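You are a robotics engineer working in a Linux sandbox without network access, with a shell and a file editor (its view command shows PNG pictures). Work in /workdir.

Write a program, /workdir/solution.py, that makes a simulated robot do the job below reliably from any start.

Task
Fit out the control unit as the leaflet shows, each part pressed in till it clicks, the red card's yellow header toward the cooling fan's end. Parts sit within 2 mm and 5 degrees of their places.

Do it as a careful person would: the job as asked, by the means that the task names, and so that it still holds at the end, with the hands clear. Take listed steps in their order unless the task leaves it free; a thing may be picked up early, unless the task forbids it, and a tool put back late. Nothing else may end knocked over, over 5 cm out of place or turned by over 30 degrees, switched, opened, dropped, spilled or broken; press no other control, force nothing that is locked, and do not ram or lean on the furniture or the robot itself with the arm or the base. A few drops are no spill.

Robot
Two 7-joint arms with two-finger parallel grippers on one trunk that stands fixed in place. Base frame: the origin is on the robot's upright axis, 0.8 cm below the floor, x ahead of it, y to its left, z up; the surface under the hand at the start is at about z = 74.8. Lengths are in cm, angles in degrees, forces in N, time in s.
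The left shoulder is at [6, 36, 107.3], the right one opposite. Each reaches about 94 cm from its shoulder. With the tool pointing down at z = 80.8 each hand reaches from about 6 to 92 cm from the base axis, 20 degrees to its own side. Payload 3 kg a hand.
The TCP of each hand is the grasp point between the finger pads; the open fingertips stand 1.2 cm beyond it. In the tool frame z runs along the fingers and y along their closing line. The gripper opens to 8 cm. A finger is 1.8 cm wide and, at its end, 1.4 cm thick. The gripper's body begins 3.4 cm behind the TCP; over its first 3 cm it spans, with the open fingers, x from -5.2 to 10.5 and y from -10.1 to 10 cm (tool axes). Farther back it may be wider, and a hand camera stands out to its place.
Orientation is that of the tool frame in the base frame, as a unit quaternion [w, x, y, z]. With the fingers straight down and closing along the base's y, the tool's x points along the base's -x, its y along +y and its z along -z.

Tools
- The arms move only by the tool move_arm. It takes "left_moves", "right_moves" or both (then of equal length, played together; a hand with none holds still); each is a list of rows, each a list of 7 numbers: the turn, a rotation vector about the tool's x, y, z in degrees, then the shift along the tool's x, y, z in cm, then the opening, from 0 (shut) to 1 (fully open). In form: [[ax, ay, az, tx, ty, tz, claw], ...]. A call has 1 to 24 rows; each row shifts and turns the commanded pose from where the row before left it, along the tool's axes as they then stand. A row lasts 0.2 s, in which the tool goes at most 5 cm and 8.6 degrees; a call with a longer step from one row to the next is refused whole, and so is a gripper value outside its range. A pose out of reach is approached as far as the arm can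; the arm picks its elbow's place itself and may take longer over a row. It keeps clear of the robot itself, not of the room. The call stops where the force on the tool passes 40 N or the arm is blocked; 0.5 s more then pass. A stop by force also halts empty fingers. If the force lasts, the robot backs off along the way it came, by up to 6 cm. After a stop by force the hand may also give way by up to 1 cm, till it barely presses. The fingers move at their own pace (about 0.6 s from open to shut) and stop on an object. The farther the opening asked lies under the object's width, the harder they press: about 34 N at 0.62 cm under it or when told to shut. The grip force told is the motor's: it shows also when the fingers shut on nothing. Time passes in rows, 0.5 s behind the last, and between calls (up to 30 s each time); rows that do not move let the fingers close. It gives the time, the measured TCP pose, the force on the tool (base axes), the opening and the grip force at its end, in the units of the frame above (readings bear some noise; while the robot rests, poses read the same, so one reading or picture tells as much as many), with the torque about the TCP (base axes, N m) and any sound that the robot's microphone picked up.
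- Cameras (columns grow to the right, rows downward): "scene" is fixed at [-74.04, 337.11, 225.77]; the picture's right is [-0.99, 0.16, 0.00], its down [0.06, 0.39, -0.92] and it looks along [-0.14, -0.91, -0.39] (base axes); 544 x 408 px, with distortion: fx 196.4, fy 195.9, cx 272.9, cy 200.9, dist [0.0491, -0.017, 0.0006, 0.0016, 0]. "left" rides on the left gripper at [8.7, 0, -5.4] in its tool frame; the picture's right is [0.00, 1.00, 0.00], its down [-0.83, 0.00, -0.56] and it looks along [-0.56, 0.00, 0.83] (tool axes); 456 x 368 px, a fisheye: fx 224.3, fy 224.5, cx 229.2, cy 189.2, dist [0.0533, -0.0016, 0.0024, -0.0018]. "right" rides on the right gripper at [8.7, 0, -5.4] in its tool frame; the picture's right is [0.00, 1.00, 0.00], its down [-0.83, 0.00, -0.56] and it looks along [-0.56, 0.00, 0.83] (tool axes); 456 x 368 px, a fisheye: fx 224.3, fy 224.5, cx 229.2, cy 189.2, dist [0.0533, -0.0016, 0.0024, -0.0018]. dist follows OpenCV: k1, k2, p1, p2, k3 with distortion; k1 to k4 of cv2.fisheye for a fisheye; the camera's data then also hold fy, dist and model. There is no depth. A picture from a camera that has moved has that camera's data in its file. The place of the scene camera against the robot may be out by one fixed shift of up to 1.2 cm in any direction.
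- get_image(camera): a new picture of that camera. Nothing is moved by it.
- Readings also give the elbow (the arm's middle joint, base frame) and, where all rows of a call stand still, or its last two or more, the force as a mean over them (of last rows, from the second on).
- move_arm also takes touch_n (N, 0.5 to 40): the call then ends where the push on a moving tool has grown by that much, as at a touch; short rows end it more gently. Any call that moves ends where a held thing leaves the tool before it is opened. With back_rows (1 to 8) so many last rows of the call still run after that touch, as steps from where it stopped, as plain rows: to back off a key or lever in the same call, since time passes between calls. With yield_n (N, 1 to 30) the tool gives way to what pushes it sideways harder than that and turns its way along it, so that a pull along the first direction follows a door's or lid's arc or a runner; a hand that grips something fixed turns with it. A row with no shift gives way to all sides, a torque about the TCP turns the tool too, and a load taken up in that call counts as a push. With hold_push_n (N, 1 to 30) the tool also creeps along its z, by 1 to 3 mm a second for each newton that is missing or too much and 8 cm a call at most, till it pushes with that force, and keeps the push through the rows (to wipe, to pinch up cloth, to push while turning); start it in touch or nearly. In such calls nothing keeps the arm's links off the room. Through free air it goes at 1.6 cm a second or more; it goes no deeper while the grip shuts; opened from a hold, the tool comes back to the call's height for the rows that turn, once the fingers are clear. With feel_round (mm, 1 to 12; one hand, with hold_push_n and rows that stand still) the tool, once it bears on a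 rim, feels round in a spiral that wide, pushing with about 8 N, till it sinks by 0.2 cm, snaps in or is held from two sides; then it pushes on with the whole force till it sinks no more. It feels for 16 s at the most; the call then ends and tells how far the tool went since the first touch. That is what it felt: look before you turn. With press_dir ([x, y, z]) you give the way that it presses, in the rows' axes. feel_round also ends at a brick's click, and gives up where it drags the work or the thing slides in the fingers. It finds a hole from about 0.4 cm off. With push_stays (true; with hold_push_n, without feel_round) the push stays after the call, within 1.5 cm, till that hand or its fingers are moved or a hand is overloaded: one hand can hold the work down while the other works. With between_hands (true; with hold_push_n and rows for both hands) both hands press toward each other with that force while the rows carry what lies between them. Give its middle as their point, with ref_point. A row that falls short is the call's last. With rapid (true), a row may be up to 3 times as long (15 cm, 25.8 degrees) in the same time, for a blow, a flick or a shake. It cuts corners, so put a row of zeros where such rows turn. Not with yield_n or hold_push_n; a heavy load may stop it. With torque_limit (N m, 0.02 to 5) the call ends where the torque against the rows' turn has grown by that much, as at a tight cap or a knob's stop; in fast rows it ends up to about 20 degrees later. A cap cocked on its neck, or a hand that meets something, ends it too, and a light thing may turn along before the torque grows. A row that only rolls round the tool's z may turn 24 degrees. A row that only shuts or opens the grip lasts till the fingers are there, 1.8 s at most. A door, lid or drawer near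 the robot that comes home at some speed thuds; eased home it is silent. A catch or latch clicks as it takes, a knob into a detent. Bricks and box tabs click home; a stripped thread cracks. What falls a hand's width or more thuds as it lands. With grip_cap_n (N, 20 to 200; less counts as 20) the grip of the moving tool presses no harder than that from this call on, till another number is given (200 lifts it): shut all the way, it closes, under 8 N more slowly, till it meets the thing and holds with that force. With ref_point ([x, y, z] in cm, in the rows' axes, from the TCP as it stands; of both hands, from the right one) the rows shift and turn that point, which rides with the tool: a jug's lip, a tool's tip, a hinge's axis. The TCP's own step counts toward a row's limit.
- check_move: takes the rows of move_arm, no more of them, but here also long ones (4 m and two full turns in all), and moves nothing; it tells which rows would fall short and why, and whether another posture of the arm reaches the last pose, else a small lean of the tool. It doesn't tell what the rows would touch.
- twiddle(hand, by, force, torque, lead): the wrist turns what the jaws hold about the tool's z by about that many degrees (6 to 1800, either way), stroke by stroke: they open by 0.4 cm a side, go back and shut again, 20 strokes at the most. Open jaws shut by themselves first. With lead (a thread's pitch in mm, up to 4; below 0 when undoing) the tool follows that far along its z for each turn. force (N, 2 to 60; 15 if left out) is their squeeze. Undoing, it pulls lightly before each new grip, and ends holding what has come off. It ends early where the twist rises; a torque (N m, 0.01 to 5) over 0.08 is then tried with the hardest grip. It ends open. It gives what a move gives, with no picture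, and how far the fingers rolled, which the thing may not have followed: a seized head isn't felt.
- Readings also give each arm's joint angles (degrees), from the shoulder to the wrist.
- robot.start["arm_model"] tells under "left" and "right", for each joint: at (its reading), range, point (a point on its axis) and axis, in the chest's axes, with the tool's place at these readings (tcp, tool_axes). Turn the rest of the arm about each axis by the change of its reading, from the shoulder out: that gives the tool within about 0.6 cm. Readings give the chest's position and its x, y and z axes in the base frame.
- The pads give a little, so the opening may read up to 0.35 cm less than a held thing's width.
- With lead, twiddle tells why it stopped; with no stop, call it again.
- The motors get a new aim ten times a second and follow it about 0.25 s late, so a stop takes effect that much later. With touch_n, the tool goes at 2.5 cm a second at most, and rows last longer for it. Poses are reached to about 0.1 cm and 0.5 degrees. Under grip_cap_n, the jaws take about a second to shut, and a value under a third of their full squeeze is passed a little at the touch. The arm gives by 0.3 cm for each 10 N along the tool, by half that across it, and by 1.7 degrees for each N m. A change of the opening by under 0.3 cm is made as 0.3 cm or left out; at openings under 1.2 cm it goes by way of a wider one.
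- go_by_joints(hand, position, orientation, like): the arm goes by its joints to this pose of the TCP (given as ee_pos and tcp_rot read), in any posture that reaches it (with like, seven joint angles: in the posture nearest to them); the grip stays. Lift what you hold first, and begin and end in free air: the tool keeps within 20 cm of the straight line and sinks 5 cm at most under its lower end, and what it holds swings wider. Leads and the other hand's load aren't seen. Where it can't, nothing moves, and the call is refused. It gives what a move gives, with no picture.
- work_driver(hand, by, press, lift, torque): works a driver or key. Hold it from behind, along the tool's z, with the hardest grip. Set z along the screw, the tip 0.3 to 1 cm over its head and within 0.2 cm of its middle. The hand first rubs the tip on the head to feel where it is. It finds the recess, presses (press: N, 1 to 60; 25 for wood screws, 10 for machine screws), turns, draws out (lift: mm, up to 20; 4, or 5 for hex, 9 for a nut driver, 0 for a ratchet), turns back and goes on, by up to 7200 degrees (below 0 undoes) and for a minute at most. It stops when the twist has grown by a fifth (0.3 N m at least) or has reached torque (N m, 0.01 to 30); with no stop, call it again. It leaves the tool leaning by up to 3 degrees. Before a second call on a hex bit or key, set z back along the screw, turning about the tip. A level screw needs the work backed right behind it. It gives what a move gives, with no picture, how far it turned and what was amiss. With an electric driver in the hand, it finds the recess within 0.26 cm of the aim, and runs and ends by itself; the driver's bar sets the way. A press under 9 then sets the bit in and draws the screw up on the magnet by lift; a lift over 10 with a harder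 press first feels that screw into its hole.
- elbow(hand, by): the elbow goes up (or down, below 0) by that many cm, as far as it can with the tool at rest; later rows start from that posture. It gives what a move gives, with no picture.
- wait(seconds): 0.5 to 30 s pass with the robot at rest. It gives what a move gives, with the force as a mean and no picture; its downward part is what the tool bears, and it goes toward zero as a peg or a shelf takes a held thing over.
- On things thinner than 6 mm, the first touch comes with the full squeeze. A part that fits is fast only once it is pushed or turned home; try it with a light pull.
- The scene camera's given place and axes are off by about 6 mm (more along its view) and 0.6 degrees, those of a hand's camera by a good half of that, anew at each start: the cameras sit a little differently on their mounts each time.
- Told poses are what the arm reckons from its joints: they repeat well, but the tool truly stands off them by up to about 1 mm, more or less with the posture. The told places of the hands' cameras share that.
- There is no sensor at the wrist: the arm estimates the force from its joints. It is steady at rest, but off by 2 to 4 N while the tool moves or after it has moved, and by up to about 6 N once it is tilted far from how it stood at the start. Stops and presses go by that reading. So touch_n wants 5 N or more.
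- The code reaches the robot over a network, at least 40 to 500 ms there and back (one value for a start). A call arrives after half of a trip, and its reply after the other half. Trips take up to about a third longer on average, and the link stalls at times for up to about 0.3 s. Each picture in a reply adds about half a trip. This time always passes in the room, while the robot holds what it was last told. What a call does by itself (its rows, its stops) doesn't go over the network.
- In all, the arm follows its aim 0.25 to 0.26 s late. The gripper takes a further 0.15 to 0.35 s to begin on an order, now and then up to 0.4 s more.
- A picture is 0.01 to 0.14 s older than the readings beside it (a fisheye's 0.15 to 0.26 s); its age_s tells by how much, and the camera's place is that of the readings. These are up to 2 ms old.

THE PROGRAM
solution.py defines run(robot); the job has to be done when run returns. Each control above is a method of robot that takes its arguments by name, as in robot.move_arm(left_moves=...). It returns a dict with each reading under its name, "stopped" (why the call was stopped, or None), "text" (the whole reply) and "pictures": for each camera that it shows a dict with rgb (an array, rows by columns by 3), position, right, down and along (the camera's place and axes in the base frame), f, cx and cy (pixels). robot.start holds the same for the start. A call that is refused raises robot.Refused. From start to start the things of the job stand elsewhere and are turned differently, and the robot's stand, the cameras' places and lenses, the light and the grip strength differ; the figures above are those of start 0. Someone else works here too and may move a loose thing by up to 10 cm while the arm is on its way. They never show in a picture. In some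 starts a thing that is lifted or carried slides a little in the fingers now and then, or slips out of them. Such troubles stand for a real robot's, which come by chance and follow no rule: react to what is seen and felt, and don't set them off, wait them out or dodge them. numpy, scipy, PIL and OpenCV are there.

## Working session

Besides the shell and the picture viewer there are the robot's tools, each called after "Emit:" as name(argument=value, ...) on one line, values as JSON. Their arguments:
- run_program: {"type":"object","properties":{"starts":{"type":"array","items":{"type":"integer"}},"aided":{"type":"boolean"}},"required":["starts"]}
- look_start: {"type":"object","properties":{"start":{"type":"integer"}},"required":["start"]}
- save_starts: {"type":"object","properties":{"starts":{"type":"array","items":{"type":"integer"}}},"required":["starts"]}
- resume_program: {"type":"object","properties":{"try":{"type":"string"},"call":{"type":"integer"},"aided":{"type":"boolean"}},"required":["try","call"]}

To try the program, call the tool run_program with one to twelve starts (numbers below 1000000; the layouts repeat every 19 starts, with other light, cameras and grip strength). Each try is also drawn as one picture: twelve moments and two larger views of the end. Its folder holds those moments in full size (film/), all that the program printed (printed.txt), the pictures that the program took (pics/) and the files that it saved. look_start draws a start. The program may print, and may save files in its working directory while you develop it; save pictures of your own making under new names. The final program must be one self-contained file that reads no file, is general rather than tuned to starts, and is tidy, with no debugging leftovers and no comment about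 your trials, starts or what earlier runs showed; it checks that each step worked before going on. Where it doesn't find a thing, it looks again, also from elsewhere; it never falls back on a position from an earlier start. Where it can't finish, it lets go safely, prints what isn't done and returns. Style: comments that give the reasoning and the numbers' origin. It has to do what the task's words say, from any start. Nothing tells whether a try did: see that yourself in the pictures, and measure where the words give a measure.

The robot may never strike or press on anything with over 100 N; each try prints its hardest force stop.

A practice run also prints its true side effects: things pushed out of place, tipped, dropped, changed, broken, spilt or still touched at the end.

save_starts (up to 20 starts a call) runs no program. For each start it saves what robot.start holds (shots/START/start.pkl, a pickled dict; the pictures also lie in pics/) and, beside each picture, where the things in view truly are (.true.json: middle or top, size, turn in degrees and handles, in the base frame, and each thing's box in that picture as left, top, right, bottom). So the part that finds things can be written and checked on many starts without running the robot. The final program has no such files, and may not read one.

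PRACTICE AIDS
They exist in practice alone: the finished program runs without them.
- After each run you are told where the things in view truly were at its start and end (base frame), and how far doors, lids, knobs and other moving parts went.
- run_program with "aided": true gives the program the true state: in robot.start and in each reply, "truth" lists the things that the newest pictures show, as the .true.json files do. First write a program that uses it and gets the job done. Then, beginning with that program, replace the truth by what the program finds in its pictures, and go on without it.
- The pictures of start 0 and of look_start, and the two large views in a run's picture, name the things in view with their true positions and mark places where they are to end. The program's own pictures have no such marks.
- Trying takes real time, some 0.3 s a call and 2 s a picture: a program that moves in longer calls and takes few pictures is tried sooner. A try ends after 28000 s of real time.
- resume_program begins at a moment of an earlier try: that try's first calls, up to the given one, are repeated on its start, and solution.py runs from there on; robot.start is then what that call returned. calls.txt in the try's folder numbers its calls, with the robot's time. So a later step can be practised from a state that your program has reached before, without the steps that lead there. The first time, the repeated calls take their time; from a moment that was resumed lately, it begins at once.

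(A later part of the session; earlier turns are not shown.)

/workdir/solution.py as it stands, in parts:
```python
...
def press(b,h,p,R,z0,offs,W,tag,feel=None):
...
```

View /workdir/view/a.png

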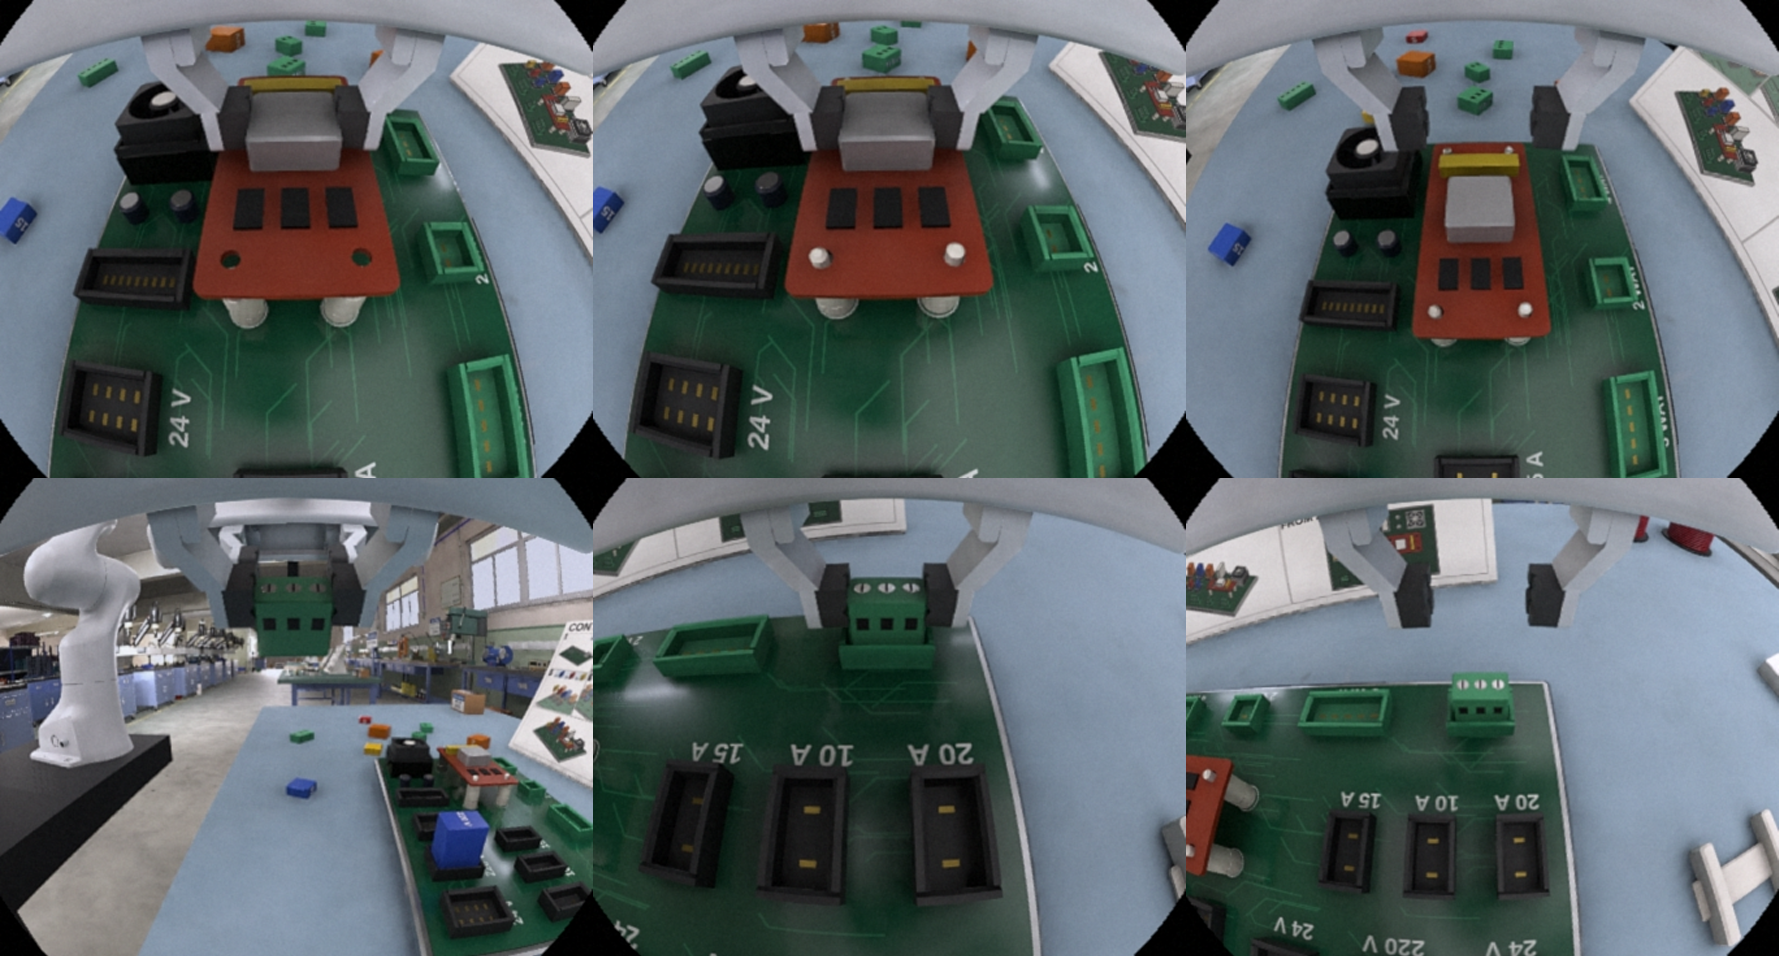

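View /workdir/view/b.png

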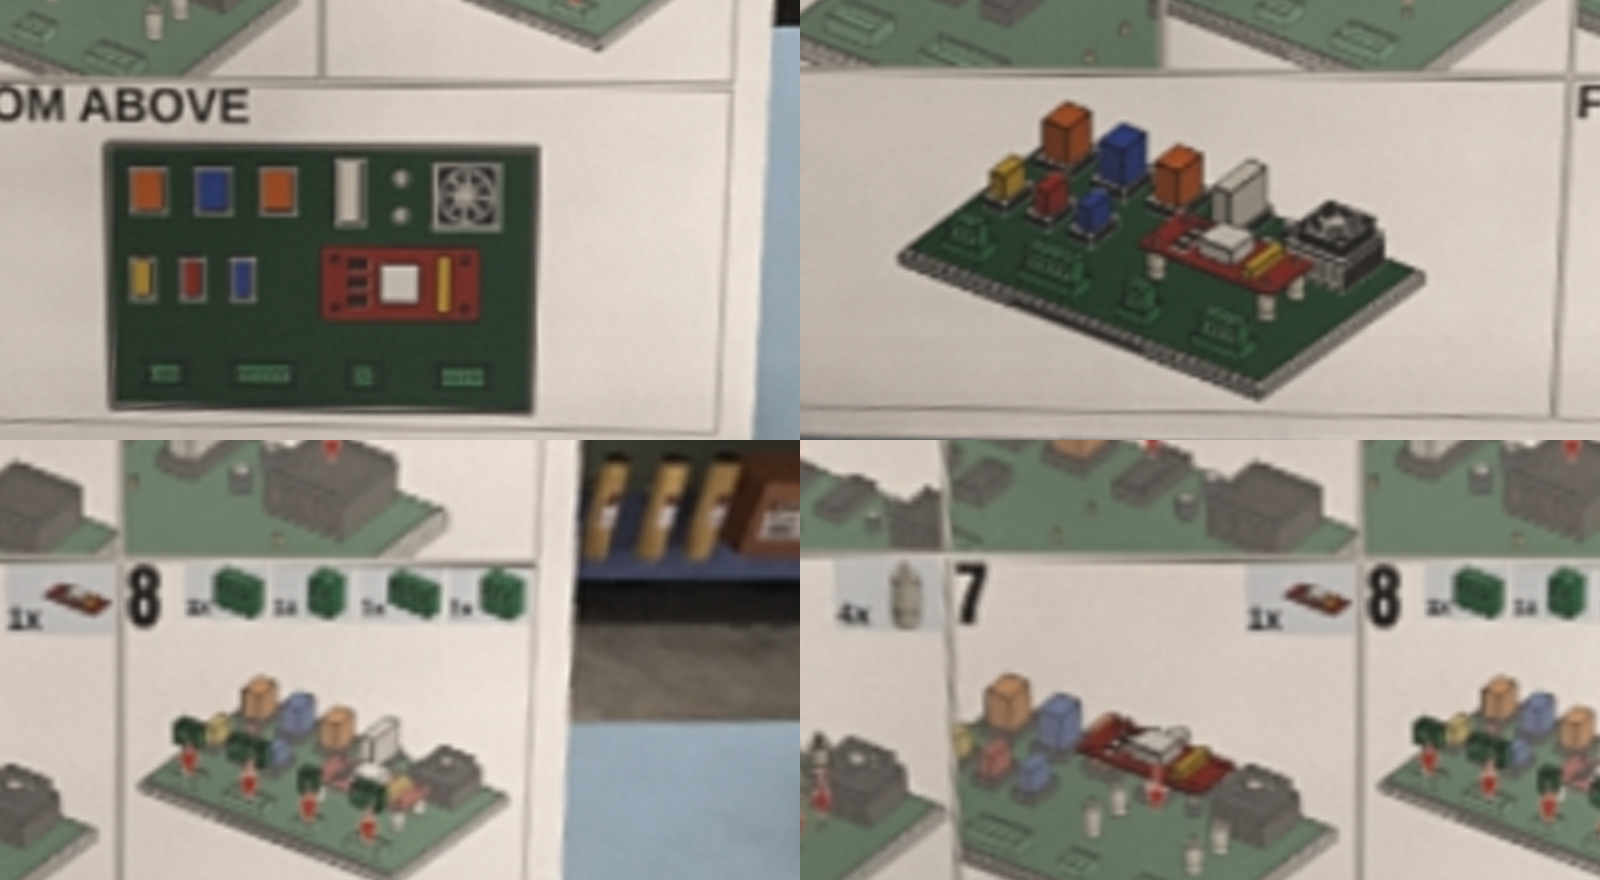

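```bash
cd /workdir
mkdir -p src; cat > src/10_geometry.py <<'E'
"""Fit out the control unit as its leaflet shows.

The hand cameras find the board and are calibrated on it. Then each part, in
the leaflet's order, is looked at from close by, picked up, turned upright by
passing it from hand to hand (the hand is too bulky to tip by 90 degrees next
to the bench), lined up with its socket by sight and pressed in till it clicks.

Lengths are in cm, angles in degrees, forces in N; poses are 4 x 4 matrices.
"""
import itertools
from dataclasses import dataclass

import cv2
import numpy as np
from scipy.ndimage import gaussian_filter1d
from scipy.optimize import least_squares
from scipy.spatial.transform import Rotation


class Trouble(Exception):
    """A step did not work out; the caller may look again and repeat it."""


# ------------------------------------------------------------------ geometry

X, Y, Z = np.eye(3)
CORNERS = np.array(list(itertools.product((-1.0, 1.0), repeat=3)))


def unit(v):
    v = np.asarray(v, float)
    return v / (np.linalg.norm(v, axis=-1, keepdims=True) + 1e-12)


def shift(*offset):
    T = np.eye(4)
    T[:3, 3] = np.ravel(offset)
    return T


def turn(rotation_vector):
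    T = np.eye(4)
    T[:3, :3] = Rotation.from_rotvec(rotation_vector, degrees=True).as_matrix()
    return T


def frame(x, z, origin=(0, 0, 0)):
    """The pose with this z axis whose x axis lies as near to x as it can."""
    T = shift(origin)
    T[:3, 2] = unit(z)
    T[:3, 1] = unit(np.cross(z, x))
    T[:3, 0] = np.cross(T[:3, 1], T[:3, 2])
    return T


def nudge(step):
    """The pose for a shift (first three numbers) and a rotation vector."""
    return shift(step[:3]) @ turn(step[3:])


def inverse(T):
    return np.linalg.inv(T)


def place(T, points):
    return np.asarray(points, float) @ T[:3, :3].T + T[:3, 3]


def difference(A, B):
    """Shift and rotation vector that lead from pose A to pose B, in A's axes."""
    D = inverse(A) @ B
    return np.r_[D[:3, 3], Rotation.from_matrix(D[:3, :3]).as_rotvec(degrees=True)]


def distance(A, B):
    """How far apart two poses are, in cm and in degrees."""
    return np.linalg.norm(difference(A, B).reshape(2, 3), axis=1)


class Boxes:
    """A set of oriented boxes: poses (..., n, 4, 4) and half sizes (n, 3)."""

    def __init__(self, poses=(), halves=()):
        self.halves = np.asarray(halves, float).reshape(-1, 3)
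        self.poses = np.asarray(poses, float) if len(self.halves) else np.zeros((0, 4, 4))

    @classmethod
    def spanning(cls, ranges):
        """Boxes from rows of (x0, x1, y0, y1, z0, z1)."""
        r = np.asarray(ranges, float).reshape(-1, 3, 2)
        return cls([shift(c) for c in r.mean(2)], abs(r[..., 1] - r[..., 0]) / 2)

    def __add__(self, other):
        return Boxes(np.concatenate([self.poses, other.poses], -3), np.vstack([self.halves, other.halves]))

    def at(self, T):
        """The boxes carried to a pose, or to each of a stack of poses."""
        return Boxes(np.asarray(T)[..., None, :, :] @ self.poses, self.halves)

    def grown(self, by):
        return Boxes(self.poses, self.halves + np.asarray(by, float).reshape(-1, 1))

    def lowest(self):
        return (self.poses[..., 2, 3] - (abs(self.poses[..., 2, :3]) * self.halves).sum(-1)).min(-1)

    def hide(self, eye, points):
        """Which of the points lie behind or in a box, as seen from the eye."""
        R, centres = self.poses[:, :3, :3], self.poses[:, :3, 3]
        start = np.einsum("bi,bij->bj", eye - centres, R)[:, None]
        way = (points - eye) @ R
        way[abs(way) < 1e-9] = 1e-9
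        a, b = (-self.halves[:, None] - start) / way, (self.halves[:, None] - start) / way
        enter, leave = np.minimum(a, b).max(2), np.maximum(a, b).min(2)
        return ((enter < leave) & (enter < 1) & (leave > 0)).any(0)

    def gap(self, other, enough=3.0):
        """The least distance to the other boxes for each pose of the stack (negative: overlap).

        The separating axis test gives a lower bound, which errs on the safe side.
        """
        A = self.poses.reshape(-1, len(self.halves), 4, 4)
        out = np.full(len(A), float(enough))
        # Pairs that are far apart even with a ball round our box need no closer test.
        local = np.einsum("nabi,bij->nabj", A[:, :, None, :3, 3] - other.poses[:, :3, 3], other.poses[:, :3, :3])
        apart = np.linalg.norm(np.maximum(abs(local) - other.halves, 0), axis=-1)
        n, a, b = np.nonzero(apart - np.linalg.norm(self.halves, axis=1)[:, None] < enough)
        R = other.poses[b, :3, :3].transpose(0, 2, 1) @ A[n, a, :3, :3]
        t, M, hb, ha = local[n, a, b], abs(R), other.halves[b], self.halves[a]
        faces_b = abs(t) - hb - np.einsum("nij,nj->ni", M, ha)
        faces_a = abs(np.einsum("ni,nij->nj", t, R)) - ha - np.einsum("ni,nij->nj", hb, M)
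        i, k = [1, 2, 0], [2, 0, 1]
        edges = (abs(t[:, k, None] * R[:, i] - t[:, i, None] * R[:, k])
                 - hb[:, i, None] * M[:, k] - hb[:, k, None] * M[:, i]
                 - ha[:, None, i] * M[:, :, k] - ha[:, None, k] * M[:, :, i])
        sine = np.sqrt(np.maximum(1 - R * R, 1e-12))
        edges = np.where(sine > 0.05, edges / sine, -np.inf).reshape(-1, 9)
        np.minimum.at(out, n, np.hstack([faces_a, faces_b, edges]).max(1))
        return out.reshape(self.poses.shape[:-3])


E
cat > src/20_kit.py <<'E'
# ------------------------------------------------------------------- the kit
# The figures are the kit's proportions, measured in close hand camera pictures
# and given for a chassis 30 cm long. The whole kit shares one scale, which is
# measured on the board at each run.
# Board frame: origin in the middle of the circuit board's top, x toward the
# fan's end, y toward the relays. Part frame: origin in the middle of the body,
# axes as the board's when the part is fitted.

BOARD_HEIGHT = 1.5  # the circuit board's top over the bench


@dataclass(frozen=True)
class Solid:
    """An upright block or cylinder of one colour."""
    colour: str
    middle: tuple
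    size: tuple
    round: bool = False

    def vertices(self, scale):
        unit_shape = CORNERS
        if self.round:
            unit_shape = np.array([(np.cos(a), np.sin(a), z) for a in np.arange(20) * np.pi / 10 for z in (-1, 1)])
        return scale * (unit_shape * self.size / 2 + self.middle)


def boxes_of(solids, scale):
    return Boxes([shift(scale * np.array(s.middle)) for s in solids], [scale / 2 * np.array(s.size) for s in solids])


@dataclass(frozen=True)
class Kind:
    name: str
    colour: str
    size: tuple
    turns: int = 2       # in so many ways round its z axis does it fit
    extras: tuple = ()   # further solids on the body
    hold: float = 1.15   # how far the fingertips may reach down from its top and still clear the socket
    ways: int = 0        # wire entries of a terminal block

    @property
    def solids(self):
        return (Solid(self.colour, (0, 0, 0), self.size, self.turns > 4),) + self.extras


RELAY, FUSE = (2.1, 2.8, 3.6), (1.2, 2.6, 2.6)
ORANGE_RELAY = Kind("orange relay", "orange", RELAY)
BLUE_RELAY = Kind("blue relay", "blue", RELAY)
ENCODER = Kind("encoder module", "white", (1.5, 4.2, 4.0))
FAN = Kind("cooling fan", "black", (4.0, 4.0, 1.6), 4, (Solid("white", (0, 0, 0.8), (1.25, 1.25, 0.02), True),), 0.85)
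YELLOW_FUSE = Kind("yellow fuse", "yellow", FUSE)
RED_FUSE = Kind("red fuse", "red", FUSE)
BLUE_FUSE = Kind("blue fuse", "blue", FUSE)
PILLAR = Kind("board pillar", "white", (1.2, 1.2, 2.4), 12, (Solid("white", (0, 0, 1.53), (0.45, 0.45, 0.66), True),))
# The card's "body" is its shield can, by which it is held.
CARD = Kind("logic card", "white", (2.8, 2.8, 1.2), 1,
            (Solid("red", (0, 0, -0.73), (11.0, 5.2, 0.26)), Solid("yellow", (3.0, 0, -0.15), (0.9, 4.0, 0.9))), 0.95)
BLOCKS = {n: Kind(f"{n}-way terminal block", "green", (0.762 * n + 0.2, 1.5, 2.4), ways=n) for n in (2, 3, 4, 5)}
KINDS = (ORANGE_RELAY, BLUE_RELAY, ENCODER, FAN, YELLOW_FUSE, RED_FUSE, BLUE_FUSE, PILLAR, CARD, *BLOCKS.values())


@dataclass(frozen=True)
class Seat:
    kind: Kind
    x: float
    y: float
    floor: float  # height of the body's underside when the part is home
    entry: float  # how much higher it stands when it bears on the rim, stud or pins


STUDS = ((1, 1.5), (10, 1.5), (1, -1.9), (10, -1.9))
# Steps 2 to 8 of the leaflet (step 1 is the bare board). The print beside each
# socket agrees: 24 V is orange, 220 V blue; 20 A is yellow, 10 A red, 15 A blue.
STEPS = (
    (Seat(ORANGE_RELAY, -12, 6.2, 0.25, 0.8), Seat(BLUE_RELAY, -7.5, 6.2, 0.25, 0.8), Seat(ORANGE_RELAY, -3, 6.2, 0.25, 0.8)),
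    (Seat(ENCODER, 2, 6.2, 0.25, 0.8),),
    (Seat(FAN, 10, 6.0, 2.1, 0.5),),
    (Seat(YELLOW_FUSE, -12.5, 0, 0.25, 0.8), Seat(RED_FUSE, -9, 0, 0.25, 0.8), Seat(BLUE_FUSE, -5.5, 0, 0.25, 0.8)),
    tuple(Seat(PILLAR, x, y, 0.0, 0.7) for x, y in STUDS),
    (Seat(CARD, 5.5, -0.2, 2.66, 0.7),),
    tuple(Seat(BLOCKS[n], x, -6.8, 0.25, 0.8) for n, x in ((3, -11), (5, -4), (2, 3), (4, 10))),
)
SEATS = sum(STEPS, ())


def socket_of(seat):
    """A socket is its part's outline plus walls and play of 0.34 a side; the heat sink is a little wider."""
    wall, height = (0.39, 2.5) if seat.kind is FAN else (0.35, 0.95)
    size = (seat.kind.size[0] + 2 * wall, seat.kind.size[1] + 2 * wall, height)
    return Solid("green" if seat.kind.ways else "black", (seat.x, seat.y, height / 2), size)


SOCKETS = tuple(socket_of(seat) for seat in SEATS if seat.kind not in (PILLAR, CARD))
CAPACITORS = tuple(Solid("white", (5.5, y, 0.6), (0.9, 0.9, 1.2), True) for y in (4.6, 7.2))
CHASSIS = Solid("white", (0, 0, -BOARD_HEIGHT / 2), (30, 19, BOARD_HEIGHT))
CIRCUIT_BOARD = Solid("green", (0, 0, 0), (28.95, 17.95, 0))
RING = 1.34  # diameter of the white ring printed round each stud


def seated_pose(seat, scale):
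    return shift(scale * np.array([seat.x, seat.y, seat.floor + seat.kind.size[2] / 2]))


def symmetries(kind):
    return [turn(Z * 360 * i / kind.turns) for i in range(kind.turns)]


E
cat > src/30_arm.py <<'E'
# ------------------------------------------------------------------ the arms

FINGERTIP = 1.2    # beyond the TCP
PAD = 0.9          # half a finger's width
CAMERA = frame(Y, (-0.5627, 0, 0.8266), (8.7, 0, -5.4))  # in the tool frame, as the robot's data sheet gives it
TOOL_DOWN = frame(-X, -Z)
# Elbow up and wrist unbent: the middle of the arms' room to move.
RELAXED = np.array([0, 0, 0, 120, 0, 60, -45.0])


def hand_boxes(opening):
    """The hand in its tool frame: the data sheet's extents, split up as the other hand's camera shows them."""
    half = opening / 2
    fingers = [(-w, w, side * (half + inner), side * (half + outer), z0, z1) for side in (-1, 1)
               for w, inner, outer, z0, z1 in ((PAD, 0, 1.4, -0.5, FINGERTIP), (1.0, 0.7, 2.0, -1.4, -0.5),
                                               (1.1, 1.1, 2.7, -3.4, -1.4))]
    return Boxes.spanning(fingers + [
        (-2.3, 2.3, -10.1, 10.1, -5.5, -3.4), (-3.2, 3.2, -10.1, 10.1, -11, -5.5),  # body
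        (-5.3, -2.5, -2.2, 2.2, -9, -4.2), (3.0, 11.0, -1.6, 1.6, -9.5, -4.6),      # box on its back, camera
        (-5.5, 5.5, -5.5, 5.5, -28, -11)])                                          # wrist


def padded_hand(opening):
    """The hand with a margin: small at the fingers, which have to come close to things."""
    return hand_boxes(opening).grown([0.04] * 6 + [0.35] * 5)


class Kinematics:
    """One arm's forward and inverse kinematics, for stacks of postures."""

    def __init__(self, start, side):
        model = start["arm_model"][side]
        chest = frame(start["chest axes"][0], start["chest axes"][2], start["chest position"])
        self.zero = np.array(model["at"], float)
        self.low, self.high = np.array(model["range"], float).T
        self.points = place(chest, model["point"])
        self.axes = unit(model["axis"]) @ chest[:3, :3].T
        self.tool = chest @ frame(model["tool_axes"][0], model["tool_axes"][2], model["tcp"])
        self.cross = np.array([np.cross(np.eye(3), axis) for axis in self.axes])

    def forward(self, joints):
        """Tool poses, and a point on and the direction of each joint's axis."""
        angles = np.radians(np.atleast_2d(joints) - self.zero)[..., None, None]
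        T = np.tile(np.eye(4), (len(angles), 1, 1))
        points, axes = [], []
        for j, K in enumerate(self.cross):
            points.append(T[:, :3, :3] @ self.points[j] + T[:, :3, 3])
            axes.append(T[:, :3, :3] @ self.axes[j])
            T[:, :3, :3] = T[:, :3, :3] @ (np.eye(3) + np.sin(angles[:, j]) * K + (1 - np.cos(angles[:, j])) * K @ K)
            T[:, :3, 3] = points[-1] - T[:, :3, :3] @ self.points[j]
        return T @ self.tool, np.stack(points, 1), np.stack(axes, 1)

    def follow(self, poses, joints, relax=False, rounds=30):
        """Damped least squares from these postures to the poses; gives postures and whether they get there."""
        joints = np.array(np.broadcast_to(joints, (len(poses), 7)), float)
        lever = 30.0  # cm that weigh as much as a radian
        for i in range(rounds):
            T, points, axes = self.forward(joints)
            error = np.hstack([(poses[:, :3, 3] - T[:, :3, 3]) / lever,
                               Rotation.from_matrix(poses[:, :3, :3] @ T[:, :3, :3].transpose(0, 2, 1)).as_rotvec()])
            J = np.concatenate([np.cross(axes, T[:, None, :3, 3] - points) / lever, axes], 2)
            drift = np.zeros_like(joints)
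            if relax and i < rounds - 12:
                drift = np.radians(0.15 * (RELAXED - joints) * [1, 1, 1, 1, 1, 1, 0]
                                   + 0.6 * (np.clip(joints, self.low + 25, self.high - 25) - joints))
            missing = error - np.einsum("nji,nj->ni", J, drift)
            step = drift + (J @ np.linalg.solve(J.transpose(0, 2, 1) @ J + 1e-3 * np.eye(6), missing[..., None]))[..., 0]
            step /= np.maximum(1, 2 * abs(step).max(1, keepdims=True))
            joints = np.clip(joints + np.degrees(step), self.low + 2, self.high - 2)
        return joints, np.linalg.norm(error, axis=1) * lever < 0.05

    def strain(self, joints):
        """A cost for postures near a joint's stop, a stretched elbow or an elbow swung far aside."""
        room = np.minimum(joints - self.low, self.high - joints)
        return (np.maximum(1 - room / 20, 0).sum(-1) * 2 + np.maximum(1 - (joints[..., 3] - 35) / 25, 0) * 2
                + np.maximum(abs(joints[..., 2]) - 40, 0) / 20)

    def solve(self, poses):
        """The easiest posture for each pose and its strain, which is infinite where there is none."""
        seeds = RELAXED + np.outer((-110, 0, 110), np.eye(7)[6])
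        joints, reached = self.follow(np.repeat(poses, 3, 0), np.tile(seeds, (len(poses), 1)), True, 45)
        # The elbow is straight at about 27 degrees; the arm needs a few degrees of room at every joint.
        reached &= (joints[:, 3] > 38) & (np.minimum(joints - self.low, self.high - joints).min(1) > 5)
        strain = np.where(reached, self.strain(joints), np.inf).reshape(-1, 3)
        best = strain.argmin(1)
        return joints.reshape(-1, 3, 7)[np.arange(len(poses)), best], strain.min(1)


class Arm:
    """One arm with its gripper and camera. All calls to the robot go through here."""

    def __init__(self, link, side):
        self.link, self.side = link, side
        self.sign = 1 if side == "left" else -1
        self.kinematics = Kinematics(link.robot.start, side)
        self.claw = 1.0
        self.aim = self.pose           # the commanded pose, from which rows count
        self.mount = np.zeros(6)       # the camera's true place against its told one
        self.palette = None
        self.load = None               # the Thing in the fingers, its pose in the tool frame

    def reading(self, name):
        return self.link.reply[f"{self.side}_{name}"]

    @property
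    def pose(self):
        w, x, y, z = self.reading("tcp_rot")
        T = shift(self.reading("ee_pos"))
        T[:3, :3] = Rotation.from_quat([x, y, z, w]).as_matrix()
        return T

    @property
    def joints(self):
        return np.array(self.reading("joint angles"), float)

    @property
    def opening(self):
        return self.reading("opening")

    def rows_to(self, goal, step=4.8, count=1):
        """Rows for a straight move; a row may go 5 cm and 8.6 degrees."""
        way = difference(self.aim, goal)
        count = int(max(count, np.ceil(np.linalg.norm(way[:3]) / step), np.ceil(np.linalg.norm(way[3:]) / 8.3)))
        return [[float(v) for v in (*way[3:] / count, *way[:3] @ turn(way[3:] * i / count)[:3, :3] / count, self.claw)]
                for i in range(count)]

    def arrive(self, goal):
        """Note the new commanded pose; after a stop it lies where the tool got to."""
        off = distance(goal, self.pose)
        exact = not self.link.reply["stopped"] and off[0] < 0.3 and off[1] < 1.2
        self.aim = goal if exact else self.pose
        return not self.link.reply["stopped"] and off[0] < 0.5 and off[1] < 2.5

    def move(self, goal, step=4.8, **options):
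        """Move in a straight line; tells whether the tool got there."""
        rows = self.rows_to(goal, step)
        for i in range(0, len(rows), 24):
            if self.link.call("move_arm", **{self.side + "_moves": rows[i:i + 24]}, **options)["stopped"]:
                break
        return self.arrive(goal)

    def stay(self, rows=1, **options):
        """Rows that stand still: for the fingers to move or the tool to press."""
        self.link.call("move_arm", **{self.side + "_moves": [[0.0] * 6 + [self.claw]] * rows}, **options)
        self.arrive(self.pose if options else self.aim)

    def grip(self, opening):
        claw = float(np.clip(opening / 8, 0, 1))
        if claw != self.claw:
            self.claw = claw
            self.stay()

    def swing(self, goal, joints):
        """Go by the joints to this pose and posture; tells whether the tool got there."""
        x, y, z, w = Rotation.from_matrix(goal[:3, :3]).as_quat().tolist()
        try:
            self.link.call("go_by_joints", hand=self.side, position=goal[:3, 3].tolist(), orientation=[w, x, y, z],
                           like=joints.tolist())
        except self.link.robot.Refused:
            return False
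        return self.arrive(goal)

    def look(self):
        return View(self.link.robot.get_image(camera=self.side)["pictures"][self.side], self)


class Link:
    """Keeps the robot's latest readings and counts the clicks it has heard."""

    def __init__(self, robot):
        self.robot, self.reply, self.clicks = robot, robot.start, 0

    def call(self, control, **arguments):
        self.reply = getattr(self.robot, control)(**arguments)
        sound = str(self.reply.get("heard") or "")
        self.clicks += "snap" in sound or "click" in sound
        return self.reply


def move_together(goals):
    """Move both arms at once in straight lines; goals maps each arm to its pose."""
    count = max(len(arm.rows_to(goal)) for arm, goal in goals.items())
    rows = {arm.side + "_moves": arm.rows_to(goal, count=count) for arm, goal in goals.items()}
    link = next(iter(goals)).link
    for i in range(0, count, 24):
        if link.call("move_arm", **{name: r[i:i + 24] for name, r in rows.items()})["stopped"]:
            break
    return all([arm.arrive(goal) for arm, goal in goals.items()])


def tool_for_camera(eye, tilt, heading):
    """The tool pose that puts the camera at the eye, looking so far off the vertical toward this heading."""
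    return shift(eye) @ turn(Z * heading) @ turn(-Y * tilt) @ frame(Y, -Z) @ inverse(CAMERA)


E
cat > src/40_view.py <<'E'
# ------------------------------------------------------------------ pictures

class View:
    """A hand camera's picture with its fisheye model."""

    def __init__(self, picture, arm):
        self.arm, self.opening = arm, arm.opening
        self.rgb = np.asarray(picture["rgb"], np.float32)
        self.told = frame(picture["right"], picture["along"], picture["position"])
        self.tool = arm.pose
        self.focal = np.array([picture["f"], picture["fy"]])
        self.centre = np.array([picture["cx"], picture["cy"]])
        self.lens = np.r_[1, picture["dist"]][::-1]
        self.cache = {}

    @property
    def pose(self):
        return self.told @ nudge(self.arm.mount)

    @property
    def eye(self):
        return self.pose[:3, 3]

    def pixels(self, points, pose=None):
        pose = self.pose if pose is None else pose
        q = (points - pose[:3, 3]) @ pose[:3, :3]
        r = np.hypot(q[..., 0], q[..., 1]) + 1e-9
        angle = np.arctan2(r, q[..., 2])
        return q[..., :2] * (angle * np.polyval(self.lens, angle ** 2) / r)[..., None] * self.focal + self.centre

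    def on_level(self, pixels, height):
        """The points at this height that the pixels show."""
        m = (pixels - self.centre) / self.focal
        r = np.linalg.norm(m, axis=-1, keepdims=True) + 1e-9
        angle = r
        for _ in range(6):
            angle = r / np.polyval(self.lens, angle ** 2)
        rays = np.concatenate([m / r * np.sin(angle), np.cos(angle)], -1) @ self.pose[:3, :3].T
        return self.eye + rays * (height - self.eye[2]) / np.minimum(rays[..., 2:], -0.02)

    def framed(self, pixels, margin=5):
        """Which pixels lie in the picture and in the lens's circle, whose radius is about 1.1 focal lengths."""
        inside = (pixels >= margin) & (pixels < np.array(self.rgb.shape[1::-1]) - margin)
        return inside.all(-1) & (np.linalg.norm(pixels - self.centre, axis=-1) < 1.08 * self.focal[0] - margin)

    def hand(self):
        return hand_boxes(self.opening).at(self.pose @ inverse(CAMERA))

    def sees(self, points, blockers=Boxes()):
        """Which points are in the picture and not behind the hand or the blockers."""
        hand = self.hand()
        front = Boxes(hand.poses[:8], hand.halves[:8]).grown(0.12)  # the rest lies behind the camera
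        return self.framed(self.pixels(points)) & ~(front + blockers).hide(self.eye, points)

    def sample(self, image, pixels):
        grid = pixels.astype(np.float32).reshape(len(pixels), -1, 2)
        values = cv2.remap(image, grid[..., 0], grid[..., 1], cv2.INTER_LINEAR, borderMode=cv2.BORDER_REPLICATE)
        return values.reshape(pixels.shape[:-1] + image.shape[2:])


E
cat > dev/rec.py <<'E'


# DEV: record all calls
import pickle as _pk, time as _tm
class _Rec:
    def __init__(s,r):
        s._r=r; s.start=r.start; s.Refused=r.Refused; s._f=open('rec.pkl','wb'); _pk.dump(('start',{},r.start),s._f); s._n=0
    def __getattr__(s,n):
        def f(**k):
            try: out=getattr(s._r,n)(**k)
            except s._r.Refused as e:
                _pk.dump((n,k,str(e)),s._f); print('   REFUSED',n,str(e)[:200]); raise
            s._n+=1; _pk.dump((n,k,out),s._f); s._f.flush()
            return out
        return f
_run=run
def run(robot):
    _run(_Rec(robot))
E
cat > dev/e2.py <<'E'
def run(robot):
    link=Link(robot); L,R=Arm(link,'left'),Arm(link,'right')
    for x,tilt,yl,yr in ((42,12,42,-14),(42,12,14,-42),(58,25,14,-42),(58,25,42,-14)):
        if not move_together({L:tool_for_camera((x,yl,112),tilt,0),R:tool_for_camera((x,yr,112),tilt,0)}): print('short')
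        L.look(); R.look()
E
cat src/[1-4]*.py dev/e2.py dev/rec.py > solution.py; python3 -c "
exec(open('solution.py').read())
print(CAMERA.round(2)); print(tool_for_camera((0,0,0),34.25,0).round(2))"
```

```text
[[ 0.   -0.83 -0.56  8.7 ]
 [ 1.    0.    0.    0.  ]
 [ 0.   -0.56  0.83 -5.4 ]
 [ 0.    0.    0.    1.  ]]
[[-1.   0.   0.   8.7]
 [ 0.   1.   0.   0. ]
 [-0.   0.  -1.  -5.4]
 [ 0.   0.   0.   1. ]]
```

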